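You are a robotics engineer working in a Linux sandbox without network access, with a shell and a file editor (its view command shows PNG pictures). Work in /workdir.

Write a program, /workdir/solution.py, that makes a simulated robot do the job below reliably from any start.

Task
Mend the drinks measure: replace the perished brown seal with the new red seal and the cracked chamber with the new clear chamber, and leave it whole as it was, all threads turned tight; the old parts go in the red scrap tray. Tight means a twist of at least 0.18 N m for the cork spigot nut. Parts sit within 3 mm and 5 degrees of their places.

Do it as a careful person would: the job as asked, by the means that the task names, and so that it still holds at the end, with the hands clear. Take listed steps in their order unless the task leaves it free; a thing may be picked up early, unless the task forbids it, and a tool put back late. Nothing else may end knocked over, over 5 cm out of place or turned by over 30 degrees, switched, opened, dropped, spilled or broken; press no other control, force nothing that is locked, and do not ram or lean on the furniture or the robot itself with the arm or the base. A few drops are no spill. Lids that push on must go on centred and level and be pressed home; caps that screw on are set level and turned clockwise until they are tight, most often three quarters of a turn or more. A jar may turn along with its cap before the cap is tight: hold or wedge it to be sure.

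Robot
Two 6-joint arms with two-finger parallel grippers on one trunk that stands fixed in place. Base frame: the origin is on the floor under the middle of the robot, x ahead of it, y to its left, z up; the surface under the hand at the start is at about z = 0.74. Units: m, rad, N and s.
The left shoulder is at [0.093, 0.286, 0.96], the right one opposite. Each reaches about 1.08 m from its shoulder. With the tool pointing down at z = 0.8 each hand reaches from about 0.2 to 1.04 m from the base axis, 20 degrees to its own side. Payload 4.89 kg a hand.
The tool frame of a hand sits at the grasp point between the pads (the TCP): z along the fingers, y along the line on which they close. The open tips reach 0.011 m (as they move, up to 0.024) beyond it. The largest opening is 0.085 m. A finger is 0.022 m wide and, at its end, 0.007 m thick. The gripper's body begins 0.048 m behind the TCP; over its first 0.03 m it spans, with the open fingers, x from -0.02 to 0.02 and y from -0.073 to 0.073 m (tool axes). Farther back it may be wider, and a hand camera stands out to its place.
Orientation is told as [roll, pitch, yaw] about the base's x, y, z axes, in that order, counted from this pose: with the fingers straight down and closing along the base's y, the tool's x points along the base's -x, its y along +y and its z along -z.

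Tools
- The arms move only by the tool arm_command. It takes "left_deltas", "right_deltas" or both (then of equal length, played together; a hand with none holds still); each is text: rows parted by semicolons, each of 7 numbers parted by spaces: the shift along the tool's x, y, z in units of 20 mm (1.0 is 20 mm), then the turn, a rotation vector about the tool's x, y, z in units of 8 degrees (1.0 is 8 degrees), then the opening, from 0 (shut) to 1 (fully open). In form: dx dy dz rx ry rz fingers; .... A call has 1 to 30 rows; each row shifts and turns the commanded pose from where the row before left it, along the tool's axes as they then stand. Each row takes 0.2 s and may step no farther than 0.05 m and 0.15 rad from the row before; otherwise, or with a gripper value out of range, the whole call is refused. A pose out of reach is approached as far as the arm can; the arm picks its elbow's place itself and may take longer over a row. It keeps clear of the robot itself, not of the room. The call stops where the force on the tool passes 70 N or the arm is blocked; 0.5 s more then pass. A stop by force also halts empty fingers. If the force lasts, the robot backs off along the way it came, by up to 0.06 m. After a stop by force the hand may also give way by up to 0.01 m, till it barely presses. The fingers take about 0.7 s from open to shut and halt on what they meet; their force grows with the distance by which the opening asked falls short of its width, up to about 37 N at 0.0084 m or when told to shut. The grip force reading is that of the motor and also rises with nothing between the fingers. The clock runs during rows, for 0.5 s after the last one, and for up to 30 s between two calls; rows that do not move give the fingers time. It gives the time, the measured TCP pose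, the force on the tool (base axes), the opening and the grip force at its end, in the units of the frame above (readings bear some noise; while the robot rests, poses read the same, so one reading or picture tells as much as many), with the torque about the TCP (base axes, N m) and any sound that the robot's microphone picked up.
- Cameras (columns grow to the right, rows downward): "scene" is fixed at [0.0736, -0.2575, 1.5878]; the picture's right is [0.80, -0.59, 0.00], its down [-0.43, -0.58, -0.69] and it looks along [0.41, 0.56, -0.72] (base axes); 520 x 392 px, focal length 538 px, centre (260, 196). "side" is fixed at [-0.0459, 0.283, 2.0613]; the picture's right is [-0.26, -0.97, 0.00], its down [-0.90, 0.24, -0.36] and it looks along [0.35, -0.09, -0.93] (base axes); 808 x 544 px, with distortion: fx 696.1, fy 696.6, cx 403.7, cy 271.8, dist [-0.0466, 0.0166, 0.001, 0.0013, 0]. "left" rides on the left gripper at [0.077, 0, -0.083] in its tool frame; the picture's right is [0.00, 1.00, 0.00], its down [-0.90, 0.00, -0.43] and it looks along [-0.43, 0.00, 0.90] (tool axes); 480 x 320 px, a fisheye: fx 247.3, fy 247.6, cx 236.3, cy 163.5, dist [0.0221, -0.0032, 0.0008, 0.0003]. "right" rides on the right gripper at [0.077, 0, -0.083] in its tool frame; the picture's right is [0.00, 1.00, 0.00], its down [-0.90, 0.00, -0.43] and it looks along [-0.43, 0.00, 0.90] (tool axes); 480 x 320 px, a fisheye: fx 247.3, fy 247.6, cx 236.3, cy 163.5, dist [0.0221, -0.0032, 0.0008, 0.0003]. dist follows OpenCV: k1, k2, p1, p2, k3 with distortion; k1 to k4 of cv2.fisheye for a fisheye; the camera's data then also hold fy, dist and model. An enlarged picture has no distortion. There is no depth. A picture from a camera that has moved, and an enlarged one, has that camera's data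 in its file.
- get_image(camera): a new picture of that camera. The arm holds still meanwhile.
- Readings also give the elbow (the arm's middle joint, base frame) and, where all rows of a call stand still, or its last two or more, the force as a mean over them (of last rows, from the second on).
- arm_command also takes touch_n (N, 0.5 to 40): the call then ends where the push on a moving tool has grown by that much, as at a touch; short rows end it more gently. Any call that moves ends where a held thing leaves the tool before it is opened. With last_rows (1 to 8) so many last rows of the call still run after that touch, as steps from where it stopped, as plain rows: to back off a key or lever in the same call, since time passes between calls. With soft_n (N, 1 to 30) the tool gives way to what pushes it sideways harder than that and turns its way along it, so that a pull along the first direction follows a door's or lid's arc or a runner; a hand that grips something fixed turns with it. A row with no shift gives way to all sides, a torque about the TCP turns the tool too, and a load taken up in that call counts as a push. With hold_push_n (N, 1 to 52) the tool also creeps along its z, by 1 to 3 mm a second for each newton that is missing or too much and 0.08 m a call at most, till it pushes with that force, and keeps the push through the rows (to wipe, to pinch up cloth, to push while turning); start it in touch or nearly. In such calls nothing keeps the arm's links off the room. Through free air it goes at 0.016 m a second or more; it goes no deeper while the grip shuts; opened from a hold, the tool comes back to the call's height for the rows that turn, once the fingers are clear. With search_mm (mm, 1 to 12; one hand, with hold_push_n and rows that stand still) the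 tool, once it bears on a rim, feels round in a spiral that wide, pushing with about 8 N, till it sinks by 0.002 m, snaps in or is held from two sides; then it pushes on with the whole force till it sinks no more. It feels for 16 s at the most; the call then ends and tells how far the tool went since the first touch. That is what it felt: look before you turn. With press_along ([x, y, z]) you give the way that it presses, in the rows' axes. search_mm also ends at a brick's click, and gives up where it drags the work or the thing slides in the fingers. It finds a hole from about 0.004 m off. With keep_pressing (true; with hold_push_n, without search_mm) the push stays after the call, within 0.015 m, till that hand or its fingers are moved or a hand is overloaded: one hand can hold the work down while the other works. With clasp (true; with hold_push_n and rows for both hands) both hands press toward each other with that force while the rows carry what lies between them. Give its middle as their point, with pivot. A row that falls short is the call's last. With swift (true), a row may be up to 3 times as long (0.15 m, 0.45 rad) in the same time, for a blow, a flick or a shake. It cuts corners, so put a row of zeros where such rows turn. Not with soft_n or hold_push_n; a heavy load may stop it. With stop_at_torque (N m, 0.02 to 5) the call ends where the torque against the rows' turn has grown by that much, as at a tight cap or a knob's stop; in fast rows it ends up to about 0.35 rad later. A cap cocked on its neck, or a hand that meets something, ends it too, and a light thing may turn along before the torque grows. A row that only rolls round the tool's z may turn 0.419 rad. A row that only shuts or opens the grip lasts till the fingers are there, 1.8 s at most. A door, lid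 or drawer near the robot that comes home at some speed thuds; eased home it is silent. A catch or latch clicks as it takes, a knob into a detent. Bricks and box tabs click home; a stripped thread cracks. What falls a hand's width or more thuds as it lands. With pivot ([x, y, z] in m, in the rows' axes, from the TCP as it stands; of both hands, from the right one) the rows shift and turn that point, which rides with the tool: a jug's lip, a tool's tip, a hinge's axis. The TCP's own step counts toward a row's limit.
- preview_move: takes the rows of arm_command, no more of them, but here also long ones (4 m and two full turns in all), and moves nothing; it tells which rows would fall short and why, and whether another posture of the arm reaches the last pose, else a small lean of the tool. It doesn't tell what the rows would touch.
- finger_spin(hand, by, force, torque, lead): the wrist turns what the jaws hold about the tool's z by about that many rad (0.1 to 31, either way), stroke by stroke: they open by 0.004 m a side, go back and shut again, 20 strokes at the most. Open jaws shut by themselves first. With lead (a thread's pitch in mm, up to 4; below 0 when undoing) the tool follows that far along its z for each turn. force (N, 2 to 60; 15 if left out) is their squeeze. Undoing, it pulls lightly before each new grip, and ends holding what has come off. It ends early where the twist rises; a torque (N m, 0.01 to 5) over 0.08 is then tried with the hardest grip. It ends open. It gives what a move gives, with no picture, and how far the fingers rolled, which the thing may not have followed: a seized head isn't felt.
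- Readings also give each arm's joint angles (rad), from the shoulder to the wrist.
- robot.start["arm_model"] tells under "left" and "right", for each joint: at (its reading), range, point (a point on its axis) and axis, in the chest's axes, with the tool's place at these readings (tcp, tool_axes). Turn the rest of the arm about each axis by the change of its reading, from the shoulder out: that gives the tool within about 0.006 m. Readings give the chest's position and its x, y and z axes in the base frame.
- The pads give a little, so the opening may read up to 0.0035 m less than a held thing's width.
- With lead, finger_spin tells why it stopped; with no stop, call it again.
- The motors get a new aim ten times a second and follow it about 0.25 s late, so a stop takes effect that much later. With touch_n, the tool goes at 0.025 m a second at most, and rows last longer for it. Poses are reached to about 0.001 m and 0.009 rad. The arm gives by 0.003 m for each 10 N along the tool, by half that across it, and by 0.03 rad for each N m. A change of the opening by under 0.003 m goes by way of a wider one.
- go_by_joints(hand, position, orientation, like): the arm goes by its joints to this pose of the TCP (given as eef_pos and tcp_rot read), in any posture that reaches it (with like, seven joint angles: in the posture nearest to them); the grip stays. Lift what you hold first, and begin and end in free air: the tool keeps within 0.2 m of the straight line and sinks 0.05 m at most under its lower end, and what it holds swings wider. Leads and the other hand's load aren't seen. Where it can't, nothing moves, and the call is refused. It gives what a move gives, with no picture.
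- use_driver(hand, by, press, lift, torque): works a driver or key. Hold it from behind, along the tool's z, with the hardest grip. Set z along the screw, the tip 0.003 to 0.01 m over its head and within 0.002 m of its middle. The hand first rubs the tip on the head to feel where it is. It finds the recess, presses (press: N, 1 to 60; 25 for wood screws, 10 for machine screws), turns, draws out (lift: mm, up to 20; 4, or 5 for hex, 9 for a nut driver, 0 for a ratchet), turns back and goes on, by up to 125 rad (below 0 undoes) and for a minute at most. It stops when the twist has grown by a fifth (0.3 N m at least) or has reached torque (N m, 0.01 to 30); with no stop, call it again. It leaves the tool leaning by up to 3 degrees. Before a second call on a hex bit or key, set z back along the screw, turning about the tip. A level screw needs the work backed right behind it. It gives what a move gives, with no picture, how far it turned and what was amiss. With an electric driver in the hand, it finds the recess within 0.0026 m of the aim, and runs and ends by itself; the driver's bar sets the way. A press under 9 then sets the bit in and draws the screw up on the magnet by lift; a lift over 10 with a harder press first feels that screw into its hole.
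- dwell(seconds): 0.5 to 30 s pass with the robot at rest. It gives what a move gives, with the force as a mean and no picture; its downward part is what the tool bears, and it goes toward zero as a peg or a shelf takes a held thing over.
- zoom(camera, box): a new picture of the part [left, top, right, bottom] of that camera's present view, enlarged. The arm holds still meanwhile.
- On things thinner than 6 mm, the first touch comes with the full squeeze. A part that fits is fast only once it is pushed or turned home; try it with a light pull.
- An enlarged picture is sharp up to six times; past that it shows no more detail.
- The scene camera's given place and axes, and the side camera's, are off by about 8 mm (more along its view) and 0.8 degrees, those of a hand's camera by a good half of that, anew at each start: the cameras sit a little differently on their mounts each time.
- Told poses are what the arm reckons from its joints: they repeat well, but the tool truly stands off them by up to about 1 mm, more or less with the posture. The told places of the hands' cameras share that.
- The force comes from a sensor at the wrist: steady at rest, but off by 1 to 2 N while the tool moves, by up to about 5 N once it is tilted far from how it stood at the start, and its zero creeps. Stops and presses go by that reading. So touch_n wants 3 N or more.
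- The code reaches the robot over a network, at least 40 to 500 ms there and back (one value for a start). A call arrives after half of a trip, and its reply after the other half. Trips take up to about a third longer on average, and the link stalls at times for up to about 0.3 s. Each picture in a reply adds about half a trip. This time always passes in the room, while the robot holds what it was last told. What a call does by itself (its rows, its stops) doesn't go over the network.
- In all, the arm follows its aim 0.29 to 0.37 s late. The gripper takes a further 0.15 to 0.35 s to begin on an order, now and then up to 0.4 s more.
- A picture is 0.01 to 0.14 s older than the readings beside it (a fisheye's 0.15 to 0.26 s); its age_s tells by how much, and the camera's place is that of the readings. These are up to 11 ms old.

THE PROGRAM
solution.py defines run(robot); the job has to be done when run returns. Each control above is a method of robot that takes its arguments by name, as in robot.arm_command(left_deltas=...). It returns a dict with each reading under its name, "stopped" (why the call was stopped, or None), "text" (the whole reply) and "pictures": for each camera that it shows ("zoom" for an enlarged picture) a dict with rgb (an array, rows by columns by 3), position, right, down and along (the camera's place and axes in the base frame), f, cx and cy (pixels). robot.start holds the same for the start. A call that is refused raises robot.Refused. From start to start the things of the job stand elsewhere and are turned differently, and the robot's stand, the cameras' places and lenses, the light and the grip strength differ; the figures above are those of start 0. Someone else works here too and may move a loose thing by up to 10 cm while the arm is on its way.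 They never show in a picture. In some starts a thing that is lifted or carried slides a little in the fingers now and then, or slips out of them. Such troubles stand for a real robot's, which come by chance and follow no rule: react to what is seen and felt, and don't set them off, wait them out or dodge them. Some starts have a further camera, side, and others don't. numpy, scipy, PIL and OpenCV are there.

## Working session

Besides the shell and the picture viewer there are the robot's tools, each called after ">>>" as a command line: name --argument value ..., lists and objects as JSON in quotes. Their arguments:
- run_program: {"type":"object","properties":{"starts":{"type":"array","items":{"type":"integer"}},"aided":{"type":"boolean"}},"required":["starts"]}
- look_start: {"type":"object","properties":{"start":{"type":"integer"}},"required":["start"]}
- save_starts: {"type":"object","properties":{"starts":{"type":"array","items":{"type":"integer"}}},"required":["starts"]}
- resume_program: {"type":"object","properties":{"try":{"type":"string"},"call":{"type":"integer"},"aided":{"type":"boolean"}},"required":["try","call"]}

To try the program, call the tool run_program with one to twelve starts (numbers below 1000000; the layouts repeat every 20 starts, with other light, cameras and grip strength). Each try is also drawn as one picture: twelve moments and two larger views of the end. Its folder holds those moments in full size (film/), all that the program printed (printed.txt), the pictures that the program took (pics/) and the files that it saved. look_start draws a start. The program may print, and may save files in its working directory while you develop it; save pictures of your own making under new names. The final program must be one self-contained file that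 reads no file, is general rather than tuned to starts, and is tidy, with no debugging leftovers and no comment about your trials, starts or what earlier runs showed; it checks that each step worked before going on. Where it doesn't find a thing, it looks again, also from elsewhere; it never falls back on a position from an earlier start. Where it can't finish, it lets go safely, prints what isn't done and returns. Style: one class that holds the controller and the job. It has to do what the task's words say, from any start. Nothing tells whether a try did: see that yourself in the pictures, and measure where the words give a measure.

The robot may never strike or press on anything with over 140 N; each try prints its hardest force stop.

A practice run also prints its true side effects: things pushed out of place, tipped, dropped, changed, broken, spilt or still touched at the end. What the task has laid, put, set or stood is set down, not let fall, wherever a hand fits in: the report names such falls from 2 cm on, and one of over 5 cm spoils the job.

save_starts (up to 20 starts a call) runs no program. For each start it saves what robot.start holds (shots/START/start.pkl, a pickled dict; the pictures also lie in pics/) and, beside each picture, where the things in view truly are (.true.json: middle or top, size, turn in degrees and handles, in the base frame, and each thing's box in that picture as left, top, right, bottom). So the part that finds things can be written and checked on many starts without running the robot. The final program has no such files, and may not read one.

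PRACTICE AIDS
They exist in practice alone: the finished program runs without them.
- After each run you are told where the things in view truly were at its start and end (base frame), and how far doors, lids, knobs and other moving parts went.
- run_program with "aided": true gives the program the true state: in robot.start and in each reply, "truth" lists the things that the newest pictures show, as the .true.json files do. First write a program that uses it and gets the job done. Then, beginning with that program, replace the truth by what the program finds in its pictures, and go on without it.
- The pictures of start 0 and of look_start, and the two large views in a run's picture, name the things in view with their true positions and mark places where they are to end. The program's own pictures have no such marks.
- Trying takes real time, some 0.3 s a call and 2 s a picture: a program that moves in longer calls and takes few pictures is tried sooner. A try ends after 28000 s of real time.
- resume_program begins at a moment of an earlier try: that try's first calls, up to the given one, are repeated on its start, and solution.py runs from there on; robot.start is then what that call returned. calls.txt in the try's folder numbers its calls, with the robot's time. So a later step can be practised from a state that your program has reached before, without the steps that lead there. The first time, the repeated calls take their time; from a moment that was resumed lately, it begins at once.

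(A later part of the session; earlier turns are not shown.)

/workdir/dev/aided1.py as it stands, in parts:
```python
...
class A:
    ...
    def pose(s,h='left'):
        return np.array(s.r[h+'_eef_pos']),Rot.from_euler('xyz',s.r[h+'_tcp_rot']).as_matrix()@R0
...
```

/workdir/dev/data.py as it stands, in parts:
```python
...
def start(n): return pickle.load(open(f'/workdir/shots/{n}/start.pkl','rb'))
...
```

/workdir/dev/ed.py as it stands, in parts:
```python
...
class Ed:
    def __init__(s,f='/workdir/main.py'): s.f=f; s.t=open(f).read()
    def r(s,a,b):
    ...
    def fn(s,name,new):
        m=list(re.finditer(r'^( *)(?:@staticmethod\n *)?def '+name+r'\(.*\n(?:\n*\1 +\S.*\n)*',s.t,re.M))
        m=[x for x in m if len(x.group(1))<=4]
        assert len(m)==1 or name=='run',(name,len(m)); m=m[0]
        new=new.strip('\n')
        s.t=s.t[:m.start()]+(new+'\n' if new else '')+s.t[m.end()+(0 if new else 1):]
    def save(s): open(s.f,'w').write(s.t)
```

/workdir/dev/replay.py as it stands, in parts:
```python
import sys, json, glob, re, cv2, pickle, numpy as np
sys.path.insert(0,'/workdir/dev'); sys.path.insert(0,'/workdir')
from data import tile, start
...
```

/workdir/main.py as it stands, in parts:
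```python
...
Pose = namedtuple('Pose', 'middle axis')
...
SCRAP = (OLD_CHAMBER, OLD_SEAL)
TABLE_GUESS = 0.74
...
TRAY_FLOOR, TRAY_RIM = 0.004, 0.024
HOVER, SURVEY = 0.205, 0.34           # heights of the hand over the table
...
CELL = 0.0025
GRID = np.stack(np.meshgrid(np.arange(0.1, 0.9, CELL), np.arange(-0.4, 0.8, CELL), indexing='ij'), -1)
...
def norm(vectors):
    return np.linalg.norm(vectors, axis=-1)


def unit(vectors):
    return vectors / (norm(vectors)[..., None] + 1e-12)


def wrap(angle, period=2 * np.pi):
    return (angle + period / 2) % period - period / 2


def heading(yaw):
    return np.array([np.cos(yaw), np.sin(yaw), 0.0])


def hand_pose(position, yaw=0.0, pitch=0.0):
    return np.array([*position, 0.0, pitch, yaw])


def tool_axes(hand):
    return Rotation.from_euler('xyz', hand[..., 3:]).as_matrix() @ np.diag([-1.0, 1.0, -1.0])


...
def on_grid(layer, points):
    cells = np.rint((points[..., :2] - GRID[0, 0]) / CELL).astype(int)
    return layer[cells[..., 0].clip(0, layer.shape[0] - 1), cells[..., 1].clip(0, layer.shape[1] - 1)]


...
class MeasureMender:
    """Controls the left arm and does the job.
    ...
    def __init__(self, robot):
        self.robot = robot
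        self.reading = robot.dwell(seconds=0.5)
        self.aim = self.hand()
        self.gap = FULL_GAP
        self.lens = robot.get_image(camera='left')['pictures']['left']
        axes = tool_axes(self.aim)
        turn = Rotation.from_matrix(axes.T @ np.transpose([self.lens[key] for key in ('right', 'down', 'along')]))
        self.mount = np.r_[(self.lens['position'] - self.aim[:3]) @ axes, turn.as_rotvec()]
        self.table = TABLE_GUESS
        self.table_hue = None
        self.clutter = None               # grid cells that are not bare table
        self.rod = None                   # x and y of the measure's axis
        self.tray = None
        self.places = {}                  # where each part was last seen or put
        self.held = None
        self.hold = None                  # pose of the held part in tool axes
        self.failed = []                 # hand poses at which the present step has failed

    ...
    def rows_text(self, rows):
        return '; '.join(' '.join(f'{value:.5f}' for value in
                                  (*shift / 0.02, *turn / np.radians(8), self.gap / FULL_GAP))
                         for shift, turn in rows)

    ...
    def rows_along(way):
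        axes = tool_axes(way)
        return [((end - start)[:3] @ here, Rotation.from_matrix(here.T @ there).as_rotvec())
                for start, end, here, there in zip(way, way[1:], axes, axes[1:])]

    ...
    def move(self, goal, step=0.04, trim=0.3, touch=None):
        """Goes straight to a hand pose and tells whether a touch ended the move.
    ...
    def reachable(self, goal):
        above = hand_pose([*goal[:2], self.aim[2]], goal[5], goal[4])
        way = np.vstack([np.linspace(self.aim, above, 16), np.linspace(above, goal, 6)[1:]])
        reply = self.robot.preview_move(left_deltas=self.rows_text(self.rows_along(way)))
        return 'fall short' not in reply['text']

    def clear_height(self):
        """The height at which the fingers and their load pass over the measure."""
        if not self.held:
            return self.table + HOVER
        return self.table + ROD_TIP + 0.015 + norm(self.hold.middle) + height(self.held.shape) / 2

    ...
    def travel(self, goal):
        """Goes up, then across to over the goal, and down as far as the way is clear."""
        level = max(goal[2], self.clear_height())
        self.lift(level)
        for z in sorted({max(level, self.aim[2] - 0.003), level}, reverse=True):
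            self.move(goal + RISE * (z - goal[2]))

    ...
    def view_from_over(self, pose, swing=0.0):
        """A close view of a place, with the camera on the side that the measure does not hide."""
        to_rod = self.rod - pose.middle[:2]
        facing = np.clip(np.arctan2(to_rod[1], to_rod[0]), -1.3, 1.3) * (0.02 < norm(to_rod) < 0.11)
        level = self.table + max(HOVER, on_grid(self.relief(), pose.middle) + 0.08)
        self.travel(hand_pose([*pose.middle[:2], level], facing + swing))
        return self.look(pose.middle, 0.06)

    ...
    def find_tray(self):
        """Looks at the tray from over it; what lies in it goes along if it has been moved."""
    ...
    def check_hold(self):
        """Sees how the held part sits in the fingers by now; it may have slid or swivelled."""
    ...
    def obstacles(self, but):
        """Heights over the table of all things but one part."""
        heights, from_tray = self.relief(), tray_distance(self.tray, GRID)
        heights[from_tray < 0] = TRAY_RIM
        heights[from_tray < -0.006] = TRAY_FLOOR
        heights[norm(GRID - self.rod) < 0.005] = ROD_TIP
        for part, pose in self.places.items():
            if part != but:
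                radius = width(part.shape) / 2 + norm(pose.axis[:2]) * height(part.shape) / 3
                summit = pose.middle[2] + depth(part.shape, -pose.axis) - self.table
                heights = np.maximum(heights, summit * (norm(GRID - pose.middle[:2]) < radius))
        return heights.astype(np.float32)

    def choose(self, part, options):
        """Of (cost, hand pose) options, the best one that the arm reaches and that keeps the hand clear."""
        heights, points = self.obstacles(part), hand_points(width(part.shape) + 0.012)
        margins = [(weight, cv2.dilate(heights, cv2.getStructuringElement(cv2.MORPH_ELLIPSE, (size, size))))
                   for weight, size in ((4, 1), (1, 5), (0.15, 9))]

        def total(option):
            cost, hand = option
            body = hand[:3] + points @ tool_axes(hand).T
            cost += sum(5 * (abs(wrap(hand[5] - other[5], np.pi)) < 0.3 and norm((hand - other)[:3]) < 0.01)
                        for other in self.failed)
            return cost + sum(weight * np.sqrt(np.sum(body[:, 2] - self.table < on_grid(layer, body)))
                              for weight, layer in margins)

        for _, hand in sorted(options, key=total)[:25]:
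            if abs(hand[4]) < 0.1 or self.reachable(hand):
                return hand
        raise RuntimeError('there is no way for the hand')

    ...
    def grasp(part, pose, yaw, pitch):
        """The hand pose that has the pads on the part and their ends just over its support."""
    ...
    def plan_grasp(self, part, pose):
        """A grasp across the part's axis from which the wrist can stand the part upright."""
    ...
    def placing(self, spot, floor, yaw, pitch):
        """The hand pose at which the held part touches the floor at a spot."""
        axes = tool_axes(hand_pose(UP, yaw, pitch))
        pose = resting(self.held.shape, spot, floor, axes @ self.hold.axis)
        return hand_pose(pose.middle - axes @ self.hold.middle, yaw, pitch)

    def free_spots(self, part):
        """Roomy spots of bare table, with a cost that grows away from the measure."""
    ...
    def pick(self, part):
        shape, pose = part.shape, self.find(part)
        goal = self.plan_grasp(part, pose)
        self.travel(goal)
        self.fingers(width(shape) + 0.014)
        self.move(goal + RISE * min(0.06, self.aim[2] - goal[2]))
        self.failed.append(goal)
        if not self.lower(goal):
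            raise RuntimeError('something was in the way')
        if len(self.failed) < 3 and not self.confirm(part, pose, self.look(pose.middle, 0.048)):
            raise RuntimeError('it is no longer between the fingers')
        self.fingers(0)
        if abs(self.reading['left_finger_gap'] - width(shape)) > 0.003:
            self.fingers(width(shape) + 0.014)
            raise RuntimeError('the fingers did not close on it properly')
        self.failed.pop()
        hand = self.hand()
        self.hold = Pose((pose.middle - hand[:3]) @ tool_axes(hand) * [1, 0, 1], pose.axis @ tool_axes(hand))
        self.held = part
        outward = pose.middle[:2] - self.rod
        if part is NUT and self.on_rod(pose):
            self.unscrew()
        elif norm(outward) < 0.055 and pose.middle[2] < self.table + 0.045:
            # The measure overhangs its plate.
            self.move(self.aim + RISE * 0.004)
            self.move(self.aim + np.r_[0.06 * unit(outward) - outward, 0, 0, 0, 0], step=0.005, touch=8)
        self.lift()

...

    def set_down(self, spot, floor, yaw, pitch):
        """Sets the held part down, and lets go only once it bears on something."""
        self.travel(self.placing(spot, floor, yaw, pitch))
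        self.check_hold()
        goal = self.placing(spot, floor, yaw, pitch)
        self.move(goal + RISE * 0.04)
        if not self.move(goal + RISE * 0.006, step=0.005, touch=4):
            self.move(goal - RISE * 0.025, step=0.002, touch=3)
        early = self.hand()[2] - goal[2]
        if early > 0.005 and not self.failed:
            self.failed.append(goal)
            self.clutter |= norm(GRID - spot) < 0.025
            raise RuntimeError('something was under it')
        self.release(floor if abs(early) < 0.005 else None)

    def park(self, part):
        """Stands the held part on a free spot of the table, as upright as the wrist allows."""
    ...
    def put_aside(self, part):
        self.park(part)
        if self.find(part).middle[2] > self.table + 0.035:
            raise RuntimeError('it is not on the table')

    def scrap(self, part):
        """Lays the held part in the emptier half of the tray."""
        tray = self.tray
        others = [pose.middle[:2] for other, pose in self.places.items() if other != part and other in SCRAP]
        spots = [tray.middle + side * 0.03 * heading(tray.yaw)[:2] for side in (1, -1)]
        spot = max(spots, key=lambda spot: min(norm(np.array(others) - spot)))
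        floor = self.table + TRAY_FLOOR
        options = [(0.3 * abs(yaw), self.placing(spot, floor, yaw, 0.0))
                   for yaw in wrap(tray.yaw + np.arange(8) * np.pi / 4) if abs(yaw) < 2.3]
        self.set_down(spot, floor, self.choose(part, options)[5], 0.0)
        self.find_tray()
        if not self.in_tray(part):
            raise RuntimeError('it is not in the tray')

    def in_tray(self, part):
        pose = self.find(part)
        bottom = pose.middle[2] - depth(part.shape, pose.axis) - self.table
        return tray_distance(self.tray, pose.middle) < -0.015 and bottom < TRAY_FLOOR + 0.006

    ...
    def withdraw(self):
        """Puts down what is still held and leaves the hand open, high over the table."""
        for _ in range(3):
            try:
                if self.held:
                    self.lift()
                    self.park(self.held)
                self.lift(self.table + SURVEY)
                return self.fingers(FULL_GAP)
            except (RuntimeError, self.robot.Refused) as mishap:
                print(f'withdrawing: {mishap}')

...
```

```bash
cd /workdir; tail -42 runs/018_start21/log.txt | cut -c1-220; tail -30 runs/018_start21/calls.txt
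```

```text
t=448 confirm new chamber [0.5057 0.0215 0.7639] -> [0.1 0.5 0. ] 0.67
t=454 picked new chamber [-0.0004 -0.      0.0174] 0.67
t=456 hold new chamber [-0.0006  0.      0.0173] -0.1 0.67 0.0435
t=461   move  [0.4515 0.2102 0.8722] err [ 0.3 -0.4  1.   0.  -1. ] [-0.4 -0.1  0.5]
t=462   move  [0.4515 0.2102 0.8682] err [ 0.1  0.4 -0.   0.  -1. ] [-0.3 -0.4  0.7]
t=466   move  [0.4515 0.2102 0.8582] err [ 0.   0.2 -0.1  0.  -0. ] [-0.4 -0.1  0.8]
t=468   move TOUCH [0.4515 0.2102 0.8502] err [ 0.1  0.3  5.   2.  -0. ] [-0.5 -0.7  1.5]
t=477 inspect new chamber [0.4521 0.2102 0.8379] -> (array([0.4521, 0.2104, 0.8379]), array([0., 0., 1.])) 0.58
t=480 confirm chrome top [0.3894 0.0977 0.7475] -> [-0.2 -0.3  0. ] 0.58
t=480 choose [0.3892 0.0974 0.7686 0.     0.     0.    ] 600
t=490   move  [0.3892 0.0974 0.7766] err [-0.  -0.5  0.6 -1.   2. ] [-0.5 -0.4  0.8]
t=492   move  [0.3892 0.0974 0.7726] err [-0.  -0.4  0.8 -1.   2. ] [-0.8 -0.4  0.6]
t=493 confirm chrome top [0.3892 0.0974 0.7475] -> [0.1 0.5 0. ] 0.58
t=498 picked chrome top [-0.0004 -0.      0.0206] 0.58
t=501 hold chrome top [-0.0011  0.      0.0214] -0.2 0.58 0.0459
t=503   move  [0.4511 0.2102 0.9175] err [ 0.2  0.6  0.2 -1.  -2. ] [-0.9 -0.2  0.2]
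t=505   move  [0.4511 0.2102 0.9135] err [ 0.   0.6 -0.  -1.  -2. ] [-0.4 -0.3  0.1]
t=509   move  [0.4511 0.2102 0.8879] err [ 0.2 -0.2 -0.7  2.  -2. ] [-0.2 -0.2  0. ]
t=511   move TOUCH [0.4511 0.2102 0.8799] err [ 0.2 -0.3  4.   2.  -2. ] [-0.7 -0.5  1. ]
t=520 inspect chrome top [0.4521 0.2102 0.8634] -> (array([0.452 , 0.2101, 0.8633]), array([0., 0., 1.])) 0.75
t=523 confirm cork spigot nut [0.3525 0.2649 0.7605] -> [-0.1  0.1  0. ] 0.75
t=523 choose [0.3525 0.265  0.7665 0.     0.     0.    ] 576
t=533   move  [0.3525 0.265  0.7745] err [-0.3 -0.7  0.6  2.   0. ] [-0.5 -0.7  0.8]
t=534   move  [0.3525 0.265  0.7705] err [-0.1 -0.7 -0.1  2.   0. ] [-0.5 -0.5  0.8]
t=536 confirm cork spigot nut [0.3524 0.265  0.7605] -> None 0.75
t=540 confirm cork spigot nut [0.3524 0.265  0.7605] -> None 0.75
t=546 inspect cork spigot nut [0.3524 0.265  0.7605] -> None 0.02
t=552 cands cork spigot nut [0.307 0.337 0.76 ] [0.315 0.362 0.752] [0.332 0.347 0.752]
t=569 inspect cork spigot nut [0.3067 0.3371 0.7604] -> (array([0.3079, 0.3423, 0.761 ]), array([0., 0., 1.])) 0.73
t=569 choose [0.3079 0.3423 0.7671 0.     0.     0.    ] 576
t=581 confirm cork spigot nut [0.3079 0.3423 0.761 ] -> [0.1 0.  0. ] 0.73
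t=581 choose [0.308  0.3423 0.7671 0.     0.     0.4   ] 576
t=593 confirm cork spigot nut [0.308  0.3423 0.761 ] -> [0.4 0.  0. ] 0.73
t=593 choose [ 0.3084  0.3423  0.7671  0.      0.     -0.4   ] 576
t=605 confirm cork spigot nut [0.3084 0.3423 0.761 ] -> [-0.3  0.1  0. ] 0.73
t=605 choose [0.3081 0.3424 0.7671 0.     0.     0.8   ] 576
t=618 confirm cork spigot nut [0.3081 0.3424 0.761 ] -> [0.2 0.1 0. ] 0.73
t=618 choose [ 0.3083  0.3425  0.7671  0.      0.     -0.8   ] 576
t=631 confirm cork spigot nut [0.3083 0.3425 0.761 ] -> [-0.1 -0.3  0. ] 0.73
t=631 choose [ 0.3082  0.3422  0.7671  0.      0.     -1.2   ] 576
t=646 confirm cork spigot nut [0.3082 0.3422 0.761 ] -> [-0.2 -0.1  0. ] 0.73
t=646 choose [0.308  0.3421 0.7671 0.     0.     1.2   ] 576
316 603.5 s arm_command
317 605.4 s arm_command
318 605.7 s zoom
319 608.7 s arm_command
320 609.9 s arm_command
321 611.8 s arm_command
322 613.7 s arm_command
323 615.9 s arm_command
324 618.4 s arm_command
325 618.8 s zoom
326 621.7 s arm_command
327 622.8 s arm_command
328 624.8 s arm_command
329 626.7 s arm_command
330 628.9 s arm_command
331 631.4 s arm_command
332 631.7 s zoom
333 635.3 s arm_command
334 636.5 s arm_command
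335 638.4 s arm_command
336 640.3 s arm_command
337 642.5 s arm_command
338 645.7 s arm_command
339 646.0 s zoom
340 649.5 s arm_command
341 650.7 s arm_command
342 652.6 s arm_command
343 654.6 s arm_command
344 657.4 s arm_command
345 660.0 s arm_command
```

View /workdir/runs/018_start21/film.png

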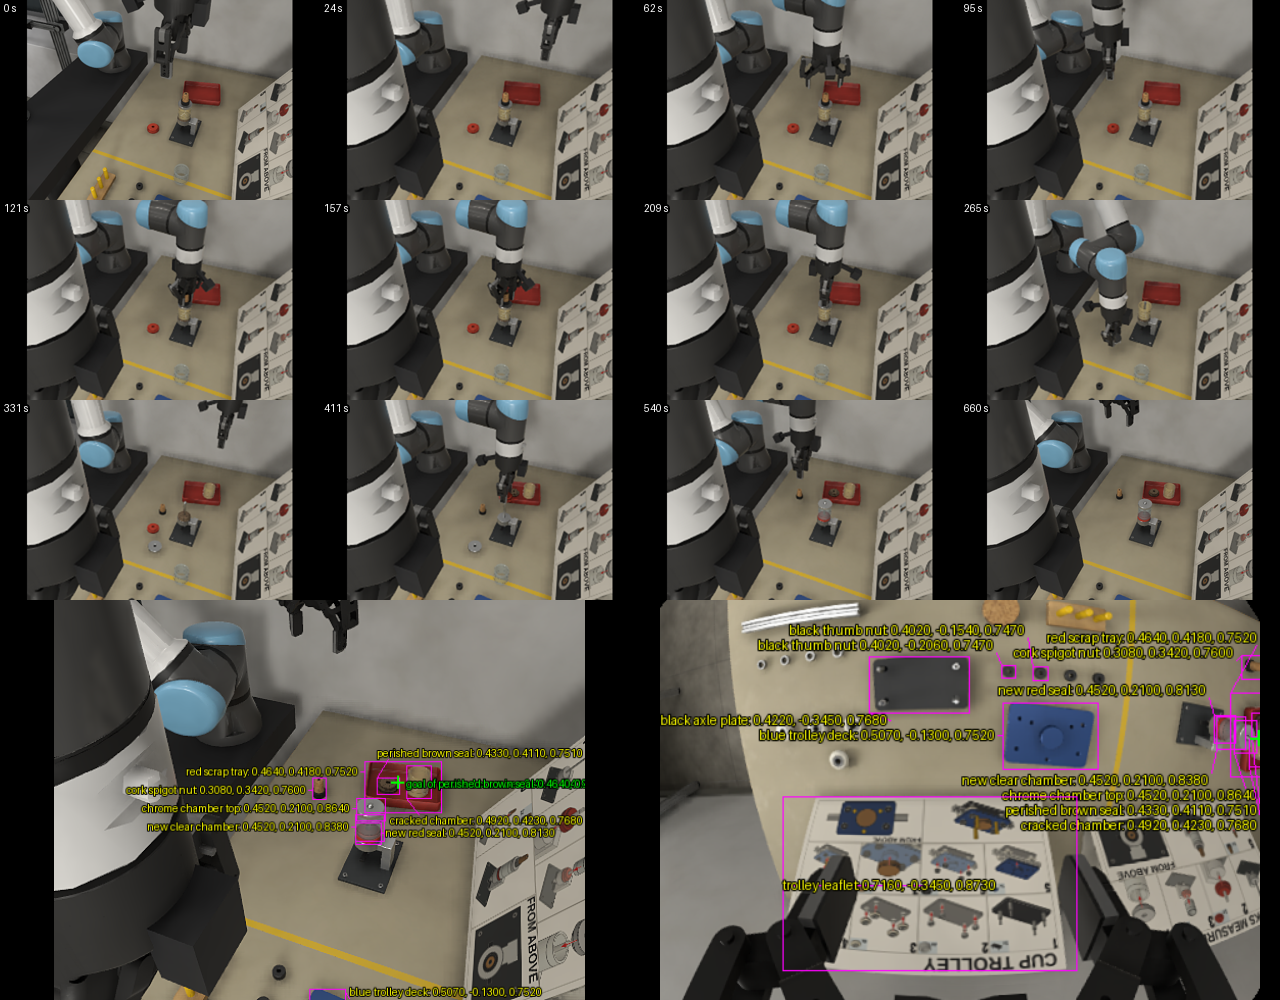

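```bash
cd /workdir; grep -n " 56[0-9]\.\| 57[0-9]\.\| 58[0-9]\." runs/018_start21/calls.txt; cat runs/018_start21/printed.txt | head; cat dev/startkey.py; ls dev; cat dev/exp_drop.py
```

```text
293:293 563.1 s arm_command
294:294 565.3 s arm_command
295:295 565.6 s zoom
296:296 568.7 s arm_command
297:297 569.0 s zoom
298:298 572.2 s arm_command
299:299 573.3 s arm_command
300:300 575.4 s arm_command
301:301 577.4 s arm_command
302:302 579.5 s arm_command
303:303 581.1 s arm_command
304:304 581.5 s zoom
305:305 583.8 s arm_command
306:306 585.0 s arm_command
307:307 587.0 s arm_command
308:308 589.0 s arm_command
cork spigot nut: it is no longer between the fingers
cork spigot nut: the arm fell short
cork spigot nut: the arm fell short
cork spigot nut: the arm fell short
cork spigot nut: the arm fell short
cork spigot nut: the arm fell short
cork spigot nut: the arm fell short
cork spigot nut: the arm fell short
Stopped: the cork spigot nut could not be moved. Not done: screw the nut tight; check the scrap tray.
sim 660.0 real 905 cpu 38

_KEYS = {0: [0.422, 0.3699, 1.1636], 1: [0.4956, 0.4695, 1.1403], 2: [0.4591, 0.5232, 1.1734], 3: [0.3758, 0.4162, 1.1275], 4: [0.4047, 0.3883, 1.106], 5: [0.584, 0.4918, 1.1254], 6: [0.3457, 0.4414, 1.1613], 7: [0.4227, 0.4872, 1.1146], 8: [0.4254, 0.4453, 1.0983], 9: [0.516, 0.3937, 1.1034], 10: [0.4261, 0.3642, 1.1706], 11: [0.3926, 0.4945, 1.1808], 12: [0.53, 0.4401, 1.1895], 13: [0.5006, 0.4058, 1.1726], 14: [0.4613, 0.4465, 1.0925], 15: [0.5001, 0.4461, 1.1086], 16: [0.4205, 0.37, 1.1302], 17: [0.3455, 0.5186, 1.1734], 18: [0.3842, 0.4082, 1.1458], 19: [0.5152, 0.3608, 1.1739]}
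def start_no(robot): return min(_KEYS, key=lambda n: norm(np.array(_KEYS[n]) - robot.start["left_eef_pos"]))
aided1.py
base.py
cal0.pkl
cal0.py
data.py
e1.py
e2.py
e3.py
e4.py
e5.py
e6.py
e7.py
ed.py
exp_drop.py
exp_gym.py
exp_search.py
exp_torque.py
log.py
m_left.jpg
m_right.jpg
m_scene.jpg
main_013.py
mont.py
picsat.py
r1.py
r2.py
replay.py
startkey.py
summ.py
t.jpg
t1.py
t2.jpg
t2.py
t3.py
t4.py
t5.py
tile.py
vis.py

class Proxy:
    def __init__(s, r): s.r = r; s.truth = []; s.start = r.start; s.Refused = r.Refused
    def __getattr__(s, name):
        f = getattr(s.r, name)
        def g(**k):
            r = f(**k)
            if r.get('truth'): s.truth = r['truth']
            return r
        return g
WORD = {NUT: 'spigot', TOP: 'chrome', OLD_CHAMBER: 'cracked', OLD_SEAL: 'perished', NEW_SEAL: 'new red', NEW_CHAMBER: 'new clear'}
class Dev(MeasureMender):
    def __init__(self, robot):
        super().__init__(Proxy(robot))
        n = start_no(robot)
        self.todo = dict(SCEN.get(n, {})); self.rng = np.random.default_rng(n + SEED)
        L('SCENARIO', n, {k.name: v for k, v in self.todo.items()})
    def tell(self, part, tag):
        for t in self.robot.truth:
            if WORD[part] in t['name']: L('   TRUTH', tag, t['name'], t['centre'], 'tilt', t['tilt'], 'yaw', t['yaw'])
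    def find(self, part):
        try:
            r = super().find(part)
            if abs(r.axis[2] - 1) > 0.01 or self.loud: self.tell(part, 'find'); L('   FOUND', r)
            return r
        except LookupError:
            self.robot.get_image(camera='scene'); self.tell(part, 'lost'); raise
    loud = False
    def plan_grasp(self, part, pose):
        if self.todo.get(part) == 'flip' and not self.on_rod(pose):
            return self.choose(part, [(abs(y), self.grasp(part, pose, y, -0.75)) for y in np.linspace(-2.2, 2.2, 23)])
        return super().plan_grasp(part, pose)
    def pick(self, part):
        was_on_rod = self.on_rod(self.places[part])
        super().pick(part)
        mode = self.todo.get(part)
        if not mode or (mode == 'flip' and was_on_rod): return
        del self.todo[part]
        if mode in ('flip', 'topple'):
            pitch = 1.2 if mode == 'flip' else 1.05
            opts = {}
            for (c, spot), yaw in itertools.product(self.free_spots(part), np.linspace(-2, 2, 11)):
                opts[tuple(self.placing(spot, self.table + 0.008, yaw, pitch))] = c + self.rng.uniform(0, 2)
            goal = self.choose(part, [(c, np.array(h)) for h, c in opts.items()])
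            self.travel(goal); self.move(goal)
        else:
            off = {'drop': 0.08, 'plate': 0.04, 'rod': 0.012}.get(mode, 0) * heading(self.rng.uniform(1.5, 4.8))[:2]
            spot = self.tray.middle + self.rng.uniform(-0.05, 0.05, 2) if mode == 'tray' else self.rod + off
            self.travel(hand_pose([*spot, 0], 0.0, self.rng.uniform(-0.35, 0.35)))
        self.places[part] = resting(part.shape, self.aim, self.table); self.held = None
        self.fingers(0.07); self.robot.dwell(seconds=3); self.robot.get_image(camera='left')
        self.tell(part, 'after ' + mode); self.loud = True
        raise RuntimeError('DEV ' + mode)
```

```bash
cd /workdir; cat > solution.py <<'EOF'
import numpy as np, pickle
np.set_printoptions(precision=3, suppress=True, linewidth=200)
def run(robot):
    r = robot.dwell(seconds=0.5)
    print(r['left_eef_pos'], r['left_joint angles'], r['left_elbow'])
    print(robot.start.get('arm_model'))
    p = np.array(r['left_eef_pos'])
    def rows(goal, n=10, pitch=0):
        return '; '.join(f'{-(goal[0]-p[0])/0.02/n} {(goal[1]-p[1])/0.02/n} {-(goal[2]-p[2])/0.02/n} 0 0 0 0.5' for _ in range(n))
    print(robot.preview_move(left_deltas=rows([0.308,0.342,0.767]))['text'])
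    r = robot.arm_command(left_deltas=rows([0.308,0.342,0.80]))
    print(r['text'])
EOF
```

```text
(no output)
```

>>> resume_program --try "018_start21" --call 299

```text
start 21: the program ran to its end; ended at 578 s after 3 calls; force stops 0; side effects: none; picture: runs/019_start21/film.png
truly, at the start (base frame, m): new red seal middle [0.351, 0.174, 0.747], turned 116.0 degrees; new clear chamber middle [0.506, 0.022, 0.764], turned -51.0 degrees; chrome chamber top middle [0.452, 0.21, 0.863], turned -90.0 degrees; cork spigot nut middle [0.452, 0.21, 0.891], turned -90.0 degrees; perished brown seal middle [0.452, 0.21, 0.813], turned -90.0 degrees; cracked chamber middle [0.452, 0.21, 0.838], turned -90.0 degrees; red scrap tray top [0.464, 0.418, 0.744], turned -77.0 degrees; red scrap tray middle [0.464, 0.418, 0.752], turned -77.0 degrees; black thumb nut middle [0.402, -0.05, 0.747], turned -90.0 degrees; yellow cup peg middle [0.302, -0.063, 0.774], turned -90.0 degrees; yellow cup peg middle [0.302, -0.095, 0.774], turned -90.0 degrees; black thumb nut middle [0.402, -0.102, 0.747], turned -90.0 degrees; blue trolley deck middle [0.507, -0.13, 0.752], turned -93.0 degrees; yellow cup peg middle [0.302, -0.127, 0.774], turned -90.0 degrees
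truly, at the end (base frame, m): new red seal middle [0.452, 0.21, 0.813], turned 115.0 degrees; new clear chamber middle [0.452, 0.21, 0.838], turned -51.0 degrees; chrome chamber top middle [0.452, 0.21, 0.864], turned -90.0 degrees; cork spigot nut middle [0.308, 0.342, 0.76], turned 34.0 degrees; perished brown seal middle [0.433, 0.411, 0.751], turned -78.0 degrees; cracked chamber middle [0.492, 0.423, 0.768], turned -78.0 degrees; red scrap tray top [0.464, 0.418, 0.744], turned -77.0 degrees; red scrap tray middle [0.464, 0.418, 0.752], turned -77.0 degrees; yellow cup peg middle [0.302, -0.063, 0.774], turned -90.0 degrees; black thumb nut middle [0.402, -0.05, 0.747], turned -90.0 degrees; trolley leaflet middle [0.716, -0.345, 0.873], turned -90.0 degrees; black axle plate middle [0.422, -0.345, 0.768], turned -90.0 degrees; black thumb nut middle [0.402, -0.206, 0.747], turned -90.0 degrees; yellow cup peg middle [0.302, -0.095, 0.774], turned -90.0 degrees; small wooden peg block middle [0.302, -0.095, 0.747], turned -90.0 degrees; black thumb nut middle [0.402, -0.154, 0.747], turned -90.0 degrees
2, 4.76475], [-2.96706, 2.96706], [-3.05433, 3.05433]], 'point': [[0.06, 0.42, 0.0], [0.0974, 0.2872, 0.0], [0.0974, 0.2872, 0.0], [-0.0957, 0.3688, 0.3922], [0.2814, 0.4751, 0.3779], [0.3158, 0.3529, 0.3779], [0.4121, 0.38, 0.2779]], 'axis': [[0.0, 0.0, -1.0], [-0.2713, 0.9625, 0.0], [0.0, 0.0, 0.0], [-0.2713, 0.9625, 0.0], [0.2713, -0.9625, 0.0], [0.9625, 0.2713, 0.0003], [-0.0003, -0.0003, 1.0]], 'slides': [False, False, False, False, False, False, False], 'tcp': [0.4121, 0.3801, 0.1358], 'tool_axes': [[-1.0, -0.0004, -0.0003], [-0.0004, 1.0, 0.0003], [0.0003, 0.0003, -1.0]]}, 'right': {'at': [0.588, 0.22724, 0.0, 1.26397, 1.49208, 1.57097, 0.588], 'range': [[-2.96706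, 2.96706], [-1.65806, 1.95477], [0.0, 0.0], [0.03491, 2.86234], [-1.15192, 4.76475], [-2.96706, 2.96706], [-3.05433, 3.05433]], 'point': [[0.06, -0.42, 0.0], [-0.0165, -0.3052, 0.0], [-0.0165, -0.3052, 0.0], [0.1358, -0.3611, 0.4141], [0.4609, -0.1443, 0.4452], [0.3905, -0.0386, 0.4452], [0.4738, 0.0169, 0.3453]], 'axis': [[0.0, 0.0, 1.0], [-0.5547, 0.8321, 0.0], [0.0, 0.0, 0.0], [-0.5547, 0.8321, 0.0], [0.5547, -0.8321, 0.0], [-0.8321, -0.5547, -0.0008], [0.0007, 0.0003, -1.0]], 'slides': [False, False, False, False, False, False, False], 'tcp': [0.4739, 0.0169, 0.2033], 'tool_axes': [[-1.0, 0.0, -0.0007], [0.0, 1.0, 0.0003], [0.0007, 0.0003, -1.0]]}}
left hand would fall short: row 8, 9, 10 (row 8: the arm would meet the robot's body; short by 0.006 m and 0.0 rad; no clear posture reaches the last pose from here; it does with the tool turned by [-0.192, 0.192, 0.0] rad about the base axes)
time: 578.0
left_eef_pos: [0.3081, 0.342, 0.8083]
left_tcp_rot: [-0.002, 0.0, 0.002]
left_wrist_force: [-0.8, -0.5, 0.2]
left_torque: [0.05, -0.13, 0.0]
left_finger_gap: 0.0421
left_grasp_force: 0.0
left_joint angles: [-0.237, -0.236, 0.0, 2.775, 2.539, 1.569, -0.237]
left_elbow: [-0.035, 0.39, 1.373]
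left hand out of reach, approached as far as the arm can: row 10 (row 10: the arm would meet the robot's body; short by 0.008 m and 0.0 rad)
right_eef_pos: [0.4736, -0.2914, 1.1628]
right_tcp_rot: [0.0, 0.0, 0.0]
right_wrist_force: [-0.8, -0.5, 0.0]
right_torque: [0.08, -0.13, 0.02]
right_finger_gap: 0.0853
right_grasp_force: 0.2
right_joint angles: [-0.012, -0.188, 0.0, 1.689, 1.503, 1.571, -0.012]
right_elbow: [-0.0191, -0.4121, 1.378]
left joints allow a turn about the tool's z of: [2.793, -3.142]
chest position: [-0.0001, 0.0001, 0.9601]
chest axes: [[1.0, 0.0, 0.0], [0.0, 1.0, 0.0], [0.0, 0.0, 1.0]]
```

```bash
cd /workdir; cat main.py > solution.py; cat >> solution.py <<'EOF'

import re, pickle
def run(robot):
    m = MeasureMender(robot)
    m.table = 0.74
    m.move(hand_pose([0.45, 0.3, 0.945]))
    out = open('reach.txt', 'w')
    base = np.array([0.06, 0.42, 0])
    for z, yaw, pitch in [(0.765, 0, 0), (0.765, 2, 0), (0.765,-2,0), (0.765, 0, 0.2), (0.765, 0, 0.4), (0.765, 0, 0.6), (0.765, -0.6, 0.4), (0.765, 0.6, 0.4), (0.765, 2.4, -0.4), (0.82, 0, 0), (0.945, 0, 0), (0.945, 1.3, 0),(0.945, -1.3, 0), (1.08, 0, 0)]:
        line = []
        for y in np.arange(-0.1, 0.66, 0.05):
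            xs = np.arange(0.44, 0.175, -0.01)
            way = [m.aim, hand_pose([0.45, y, 0.945], yaw, pitch), hand_pose([0.45, y, z], yaw, pitch)] + [hand_pose([x, y, z], yaw, pitch) for x in xs]
            t = robot.preview_move(left_deltas=m.rows_text(m.rows_along(np.array(way))))['text']
            g = re.search(r'fall short: row (\d+).*?: ([^;]*);', t)
            line.append(f"{way[int(g[1])][0]:.2f}{'b' if 'body' in g[2] else '?'}" if g else ' --  ')
            if g and 'body' not in g[2]: print(z, yaw, pitch, y, t[:200], file=out)
        print(z, yaw, pitch, ' '.join(line))
    print(np.arange(-0.1, 0.66, 0.05).round(2))
EOF
```

```text
(no output)
```

>>> resume_program --try "018_start21" --call 299

```text
start 21: the program ran to its end; ended at 650 s after 227 calls; force stops 0; side effects: none; picture: runs/020_start21/film.png
truly, at the start (base frame, m): new red seal middle [0.351, 0.174, 0.747], turned 116.0 degrees; new clear chamber middle [0.506, 0.022, 0.764], turned -51.0 degrees; chrome chamber top middle [0.452, 0.21, 0.863], turned -90.0 degrees; cork spigot nut middle [0.452, 0.21, 0.891], turned -90.0 degrees; perished brown seal middle [0.452, 0.21, 0.813], turned -90.0 degrees; cracked chamber middle [0.452, 0.21, 0.838], turned -90.0 degrees; red scrap tray top [0.464, 0.418, 0.744], turned -77.0 degrees; red scrap tray middle [0.464, 0.418, 0.752], turned -77.0 degrees; black thumb nut middle [0.402, -0.05, 0.747], turned -90.0 degrees; yellow cup peg middle [0.302, -0.063, 0.774], turned -90.0 degrees; yellow cup peg middle [0.302, -0.095, 0.774], turned -90.0 degrees; black thumb nut middle [0.402, -0.102, 0.747], turned -90.0 degrees; blue trolley deck middle [0.507, -0.13, 0.752], turned -93.0 degrees; yellow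 cup peg middle [0.302, -0.127, 0.774], turned -90.0 degrees
truly, at the end (base frame, m): new red seal middle [0.452, 0.21, 0.813], turned 115.0 degrees; new clear chamber middle [0.452, 0.21, 0.838], turned -51.0 degrees; chrome chamber top middle [0.452, 0.21, 0.864], turned -90.0 degrees; cork spigot nut middle [0.308, 0.342, 0.76], turned 34.0 degrees; perished brown seal middle [0.433, 0.411, 0.751], turned -78.0 degrees; cracked chamber middle [0.492, 0.423, 0.768], turned -78.0 degrees; red scrap tray top [0.464, 0.418, 0.744], turned -77.0 degrees; red scrap tray middle [0.464, 0.418, 0.752], turned -77.0 degrees; measure leaflet middle [0.737, 0.184, 0.873], turned -84.0 degrees; black thumb nut middle [0.402, -0.05, 0.747], turned -90.0 degrees; trolley leaflet middle [0.716, -0.345, 0.873], turned -90.0 degrees; black axle plate middle [0.422, -0.345, 0.768], turned -90.0 degrees; yellow cup peg middle [0.302, -0.063, 0.774], turned -90.0 degrees; black thumb nut middle [0.402, -0.206, 0.747], turned -90.0 degrees; black thumb nut middle [0.402, -0.154, 0.747], turned -90.0 degrees; blue trolley deck middle [0.507, -0.13, 0.752], turned -93.0 degrees
0.765 0 0  --    --    --    --    --    --   0.22b 0.27b 0.30b 0.32b 0.33b 0.32b 0.31b 0.29b 0.26b 0.20b
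0.765 2 0 0.23b 0.23b 0.23b 0.23b 0.23b 0.23b 0.23b 0.27b 0.30b 0.32b 0.33b 0.32b 0.31b 0.29b 0.26b 0.20b
0.765 -2 0 0.23b 0.23b 0.23b 0.23b 0.23b 0.23b 0.23b 0.27b 0.30b 0.32b 0.33b 0.32b 0.31b 0.29b 0.30? 0.33?
0.765 0 0.2  --    --    --    --    --    --    --   0.22b 0.25b 0.27b 0.28b 0.28b 0.27b 0.25b 0.21b  --  
0.765 0 0.4  --    --    --    --    --    --    --    --   0.20b 0.22b 0.23b 0.23b 0.22b 0.20b  --    --  
0.765 0 0.6  --    --    --    --    --    --    --    --    --    --   0.18b 0.18b  --    --    --    --  
0.765 -0.6 0.4 0.20b 0.20b 0.20b 0.20b 0.20b 0.20b 0.20b 0.20b 0.20b 0.22b 0.24b 0.25b 0.25b 0.24b 0.22b 0.19b
0.765 0.6 0.4 0.20b 0.20b 0.20b 0.20b 0.20b 0.20b 0.20b 0.22b 0.23b 0.24b 0.24b 0.23b 0.21b  --    --    --  
0.765 2.4 -0.4 0.45? 0.43? 0.37? 0.31? 0.25? 0.20b 0.20b 0.20b 0.20b 0.22b 0.25b 0.26b 0.26b 0.25b 0.24b 0.21b
0.82 0 0  --    --    --    --    --    --   0.18b 0.24b 0.27b 0.29b 0.30b 0.30b 0.29b 0.27b 0.23b  --  
0.945 0 0  --    --    --    --    --    --    --    --   0.20b 0.22b 0.24b 0.25b 0.24b 0.22b  --    --  
0.945 1.3 0  --    --    --    --    --    --    --    --   0.22b 0.23b 0.23b 0.24b 0.24b 0.19b  --    --  
0.945 -1.3 0  --    --    --    --    --    --    --    --   0.22b 0.25b 0.26b 0.25b 0.24b  --    --    --  
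1.08 0 0  --    --    --    --    --    --    --    --    --    --   0.20b 0.22b 0.23b  --    --    --  
[-0.1  -0.05  0.    0.05  0.1   0.15  0.2   0.25  0.3   0.35  0.4   0.45
  0.5   0.55  0.6   0.65]
```

```bash
cd /workdir; cp main.py dev/main_018.py; cat dev/ed.py; cat dev/exp_gym.py; cat > /tmp/e.py <<'EOF'
import sys; sys.path.insert(0,'/workdir/dev')
from ed import Ed
e=Ed()
e.r("""        self.table = TABLE_GUESS
""","""        self.base = np.array(robot.start['arm_model']['left']['point'][0][:2])
        self.table = TABLE_GUESS
""")
e.r("self.failed = []                 # hand","self.failed = []                  # hand")
e.r("""    def clear_height(self):""",'''    def crowding(self, hand):
        """The step outward that the wrist lacks, at a hand pose, to be clear of the arm's base."""
        outward = (hand[:3] - 0.25 * tool_axes(hand)[:, 2])[:2] - self.base
        least = np.interp(hand[2] - self.table, [0.025, HOVER], [0.28, 0.21])
        return unit(outward) * max(least - norm(outward), 0)

    def strain(self, hand):
        """A cost for turning and leaning the hand, above all across the plane of the arm."""
        dx, dy = hand[:2] - self.base
        across = np.sin(hand[4]) * np.sin(hand[5] - np.arctan2(dy, dx) - 0.3)
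        return 0.3 * abs(hand[5]) + 3 * abs(hand[4]) + 12 * across ** 2 + 2000 * norm(self.crowding(hand))

    def clear_height(self):''')
e.r("""        self.travel(hand_pose([*pose.middle[:2], level], facing + swing))
""","""        hand = hand_pose([*pose.middle[:2], level], facing + swing)
        hand[:2] += self.crowding(hand)
        self.travel(hand)
""")
e.r("""        heights[from_tray < 0] = TRAY_RIM
        heights[from_tray < -0.006] = TRAY_FLOOR
""","""        heights = np.maximum(heights, np.select([from_tray < -0.006, from_tray < 0], [TRAY_FLOOR, TRAY_RIM]))
""")
e.r("""            cost += sum(5 * (abs(wrap(hand[5] - other[5], np.pi)) < 0.3 and norm((hand - other)[:3]) < 0.01)
                        for other in self.failed)
            return cost + sum(weight * np.sqrt(np.sum(body[:, 2] - self.table < on_grid(layer, body)))
                              for weight, layer in margins)

        for _, hand in sorted(options, key=total)[:25]:
            if abs(hand[4]) < 0.1 or self.reachable(hand):""","""            cost += sum(20 * (abs(wrap(hand[5] - other[5], np.pi)) < 0.3 and norm((hand - other)[:3]) < 0.01)
                        for other in self.failed)
            cost += sum(weight * np.sqrt(np.sum(body[:, 2] - self.table < on_grid(layer, body)))
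                        for weight, layer in margins)
            return cost + self.strain(hand)

        for _, hand in sorted(options, key=total)[:60]:
            if self.reachable(hand):""")
e.r("((4, 1), (1, 5), (0.15, 9))","((8, 1), (1, 5), (0.15, 9))")
e.fn('plan_grasp','''    def plan_grasp(self, part, pose):
        """A grasp across the part's axis, if possible one from which the wrist can stand it upright."""
        bearing = np.arctan2(pose.axis[1], pose.axis[0])
        yaws = [*np.linspace(-2.2, 2.2, 23), bearing, wrap(bearing + np.pi)]
        options = []
        for yaw, pitch in itertools.product(yaws, np.radians(np.arange(-50, 66, 5))):
            askew = abs(pose.axis @ heading(yaw + np.pi / 2))
            if askew < 0.35 and abs(yaw) < 2.4:
                tilt = np.arctan2(pose.axis @ heading(yaw), pose.axis[2])
                needed = wrap(pitch - tilt, np.pi if part.shape.clear else 2 * np.pi)
                lacking = 0 if part in SCRAP else abs(needed - np.clip(needed, -0.55, 0.95))
                options.append((20 * askew + 12 * lacking, self.grasp(part, pose, yaw, pitch)))
        return self.choose(part, options)
''')
e.fn('free_spots','''    def free_spots(self, part, level, near, room):
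        """Spots at a level over the table, with a cost for lacking room and for lying far from near."""
        free = np.isclose(self.obstacles(part), level).astype(np.uint8)
        around = cv2.distanceTransform(free, cv2.DIST_L2, 3) * CELL
        costs = 10 * norm(GRID - near) + np.interp(around, [0, 0.025, room], [100, 100 * (room - 0.025), 0])
        spots = []
        while len(spots) < 8:
            cell = np.unravel_index(costs.argmin(), costs.shape)
            spots.append((costs[cell], GRID[cell]))
            costs[norm(GRID - GRID[cell]) < 0.6 * room] = np.inf
        return spots

    def plan_placing(self, spots, floor):
        """The spot, yaw and pitch for setting the held part down; upright if it is to be kept."""
        lean, options = self.lean(), {}
        pitches = {0.2, 0.4, *(np.clip(-lean, -most, most) for most in np.arange(0, 1.2, 0.08))}
        for (cost, spot), yaw, pitch in itertools.product(spots, np.linspace(-2, 2, 17), pitches):
            cost += (2 if self.held in SCRAP else 15) * abs(lean + pitch)
            options[tuple(self.placing(spot, floor, yaw, pitch))] = cost, spot
        hand = self.choose(self.held, [(cost, np.array(hand)) for hand, (cost, _) in options.items()])
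        return options[tuple(hand)][1], hand[5], hand[4]
''')
e.r("""        self.hold = Pose((pose.middle - hand[:3]) @ tool_axes(hand) * [1, 0, 1], pose.axis @ tool_axes(hand))
""","""        squared = tool_axes(hand) * [1, 0, 1]
        self.hold = Pose((pose.middle - hand[:3]) @ squared, unit(pose.axis @ squared))
""")
e.r('''    def set_down(self, spot, floor, yaw, pitch):
        """Sets the held part down, and lets go only once it bears on something."""
        self.travel(''','''    def set_down(self, level, near, room):
        """Sets the held part down on a free spot, and lets go only once it bears on something."""
        floor = self.table + level
        self.check_hold()
        spot, yaw, pitch = self.plan_placing(self.free_spots(self.held, level, near, room), floor)
        self.travel(''')
e.fn('park','''    def park(self):
        self.set_down(0.0, self.rod - [0.05, 0], 0.065)
''')
e.r("self.park(part)","self.park()",2) if False else None
e.fn('scrap','''    def scrap(self, part):
        self.set_down(TRAY_FLOOR, self.tray.middle + 0.035 * heading(self.tray.yaw)[:2], 0.04)
        self.find_tray()
        if not self.in_tray(part):
            raise RuntimeError('it is not in the tray')
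''')
e.save()
s=open('/workdir/main.py').read().replace('self.park(part)','self.park()').replace('self.park(self.held)','self.park()')
open('/workdir/main.py','w').write(s)
EOF
python3 /tmp/e.py && python3 -c "import main" && diff <(cat dev/main_018.py) main.py | wc -l
```

```text
import re
class Ed:
    def __init__(s,f='/workdir/main.py'): s.f=f; s.t=open(f).read()
    def r(s,a,b):
        assert s.t.count(a)==1,(s.t.count(a),a); s.t=s.t.replace(a,b)
    def fn(s,name,new):
        m=list(re.finditer(r'^( *)(?:@staticmethod\n *)?def '+name+r'\(.*\n(?:\n*\1 +\S.*\n)*',s.t,re.M))
        m=[x for x in m if len(x.group(1))<=4]
        assert len(m)==1 or name=='run',(name,len(m)); m=m[0]
        new=new.strip('\n')
        s.t=s.t[:m.start()]+(new+'\n' if new else '')+s.t[m.end()+(0 if new else 1):]
    def save(s): open(s.f,'w').write(s.t)

class Proxy:
    def __init__(s, r): s.r = r; s.truth = []; s.start = r.start; s.Refused = r.Refused; s.nz = 0
    def __getattr__(s, name):
        f = getattr(s.r, name)
        def g(**k):
            r = f(**k)
            if name == 'zoom': s.nz += 1
            if r.get('truth'): s.truth = r['truth']
            return r
        return g
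WORD = {NUT: 'spigot', TOP: 'chrome', OLD_CHAMBER: 'cracked', OLD_SEAL: 'perished', NEW_SEAL: 'new red', NEW_CHAMBER: 'new clear'}
class Dev(MeasureMender):
    def __init__(self, robot):
        self.rec = []; self.tag = ('', None)
        super().__init__(Proxy(robot))
        self.rng = np.random.default_rng(start_no(robot) + SEED)
    def true(self, part):
        return next((t for t in self.robot.truth if WORD[part] in t['name']), None)
    def look(self, point, half):
        v = super().look(point, half)
        self.rec.append(dict(z=self.robot.nz - 1, t=self.reading['time'], hand=v['hand'], tag=self.tag[0], part=self.tag[1] and self.tag[1].name, half=half, point=np.array(point),
                             truth=self.robot.truth, held=self.held and self.held.name, hold=self.hold and tuple(self.hold), places={p.name: tuple(q) for p, q in self.places.items()}))
        return v
    def check_hold(self):
        self.tag = ('hold', self.held); super().check_hold(); t = self.true(self.held)
        if t: L('   true hold', ((np.array(t['centre']) - self.hand()[:3]) @ tool_axes(self.hand())).round(4), 'tilt', t['tilt'], 'est tilt', np.degrees(np.arccos((tool_axes(self.hand()) @ self.hold.axis)[2])).round())
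    def find(self, part):
        if not self.gym: self.tag = ('normal', part); return super().find(part)
        self.tag = ('overview', part); self.overview(self.places[part].middle); t = self.true(part)
        if not t:
            self.robot.get_image(camera='scene'); t = self.true(part)
        if not t: raise LookupError('lost ' + part.name)
        c = np.array(t['centre'])
        if c[2] < 0.7 or c[0] < 0.22 or c[0] > 0.72 or c[1] < -0.1 or c[1] > 0.6: raise LookupError(f'gone {part.name} {c}')
        guess = resting(part.shape, c + self.rng.uniform(-0.008, 0.008, 3), self.table)
        self.tag = ('inspect', part); vs = [self.view_from_over(guess, s) for s in (-0.5, 0.5)]
        t = self.true(part) or t; c = np.array(t['centre']); tilt = np.radians(t['tilt'])
        fits = [(match(vs, part.shape, Pose(c, a), np.zeros((1, 6)), 0.0006)[0], Pose(c, a)) for a in [np.cos(tilt) * UP + np.sin(tilt) * heading(y) for y in np.radians(np.arange(0, 360, 3))]]
        s, pose = refine(vs, part.shape, ranked(fits)[0][1], axes_about(ranked(fits)[0][1].axis)[:2] if 2 < t['tilt'] < 178 else ())
        if norm(pose.middle - c) > 0.003: pose = ranked(fits)[0][1]
        if part.shape.clear and pose.axis[2] < 0: pose = Pose(pose.middle, -pose.axis)
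        self.rec[-1]['pose'] = tuple(pose)
        L(_t(self), 'TRUE', part.name, c, 'tilt', t['tilt'], 'fit', pose.middle, pose.axis.round(2), round(float(s), 2))
        self.places[part] = pose; self.tag = ('fingers', part)
        return pose
    gym = False
    def toss(self, part):
        mode = self.rng.choice(['drop', 'drop', 'topple'] if part.shape in (TUBE, SPIGOT) else ['drop', 'spin'])
        if mode == 'topple':
            opts = {}
            for (c, spot), yaw in itertools.product(self.free_spots(part), np.linspace(-2, 2, 11)):
                opts[tuple(self.placing(spot, self.table + 0.008, yaw, 1.05))] = c + self.rng.uniform(0, 2)
            goal = self.choose(part, [(c, np.array(h)) for h, c in opts.items()])
            self.travel(goal); self.move(goal)
        else:
            spot = self.rod + self.rng.uniform(0.0, 0.13) * heading(self.rng.uniform(1.2, 4.4))[:2]
            if part in SCRAP and self.rng.random() < 0.5: spot = self.tray.middle + self.rng.uniform(-0.05, 0.05, 2)
            self.travel(hand_pose([*spot, 0], 0.0, self.rng.uniform(-0.25, 0.25) if mode == 'drop' else -0.7))
        self.places[part] = resting(part.shape, self.aim, self.table); self.held = None
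        self.fingers(0.07); self.robot.dwell(seconds=3); L(_t(self), 'TOSSED', part.name, mode)
    def stand(self, part):
        self.park(part)
        if self.find(part).axis[2] < 0.99: raise RuntimeError('not upright')
    def run(self):
        try:
            self.take_stock()
            self.transfer(NUT, self.put_aside); self.transfer(TOP, self.put_aside)
            self.transfer(OLD_CHAMBER, self.scrap); self.transfer(OLD_SEAL, self.scrap)
            self.gym = True
            for part in ORDER:
                if part not in self.places: continue
                try:
                    self.transfer(part, self.toss)
                    self.transfer(part, self.scrap if part in SCRAP else self.stand)
                    L(_t(self), 'RECOVERED', part.name)
                except (RuntimeError, LookupError) as e:
                    L(_t(self), 'FAILED', part.name, e); print('FAILED', part.name, e); self.withdraw(); del self.places[part]
        finally:
            pickle.dump(self.rec, open('rec.pkl', 'wb'))
143
```

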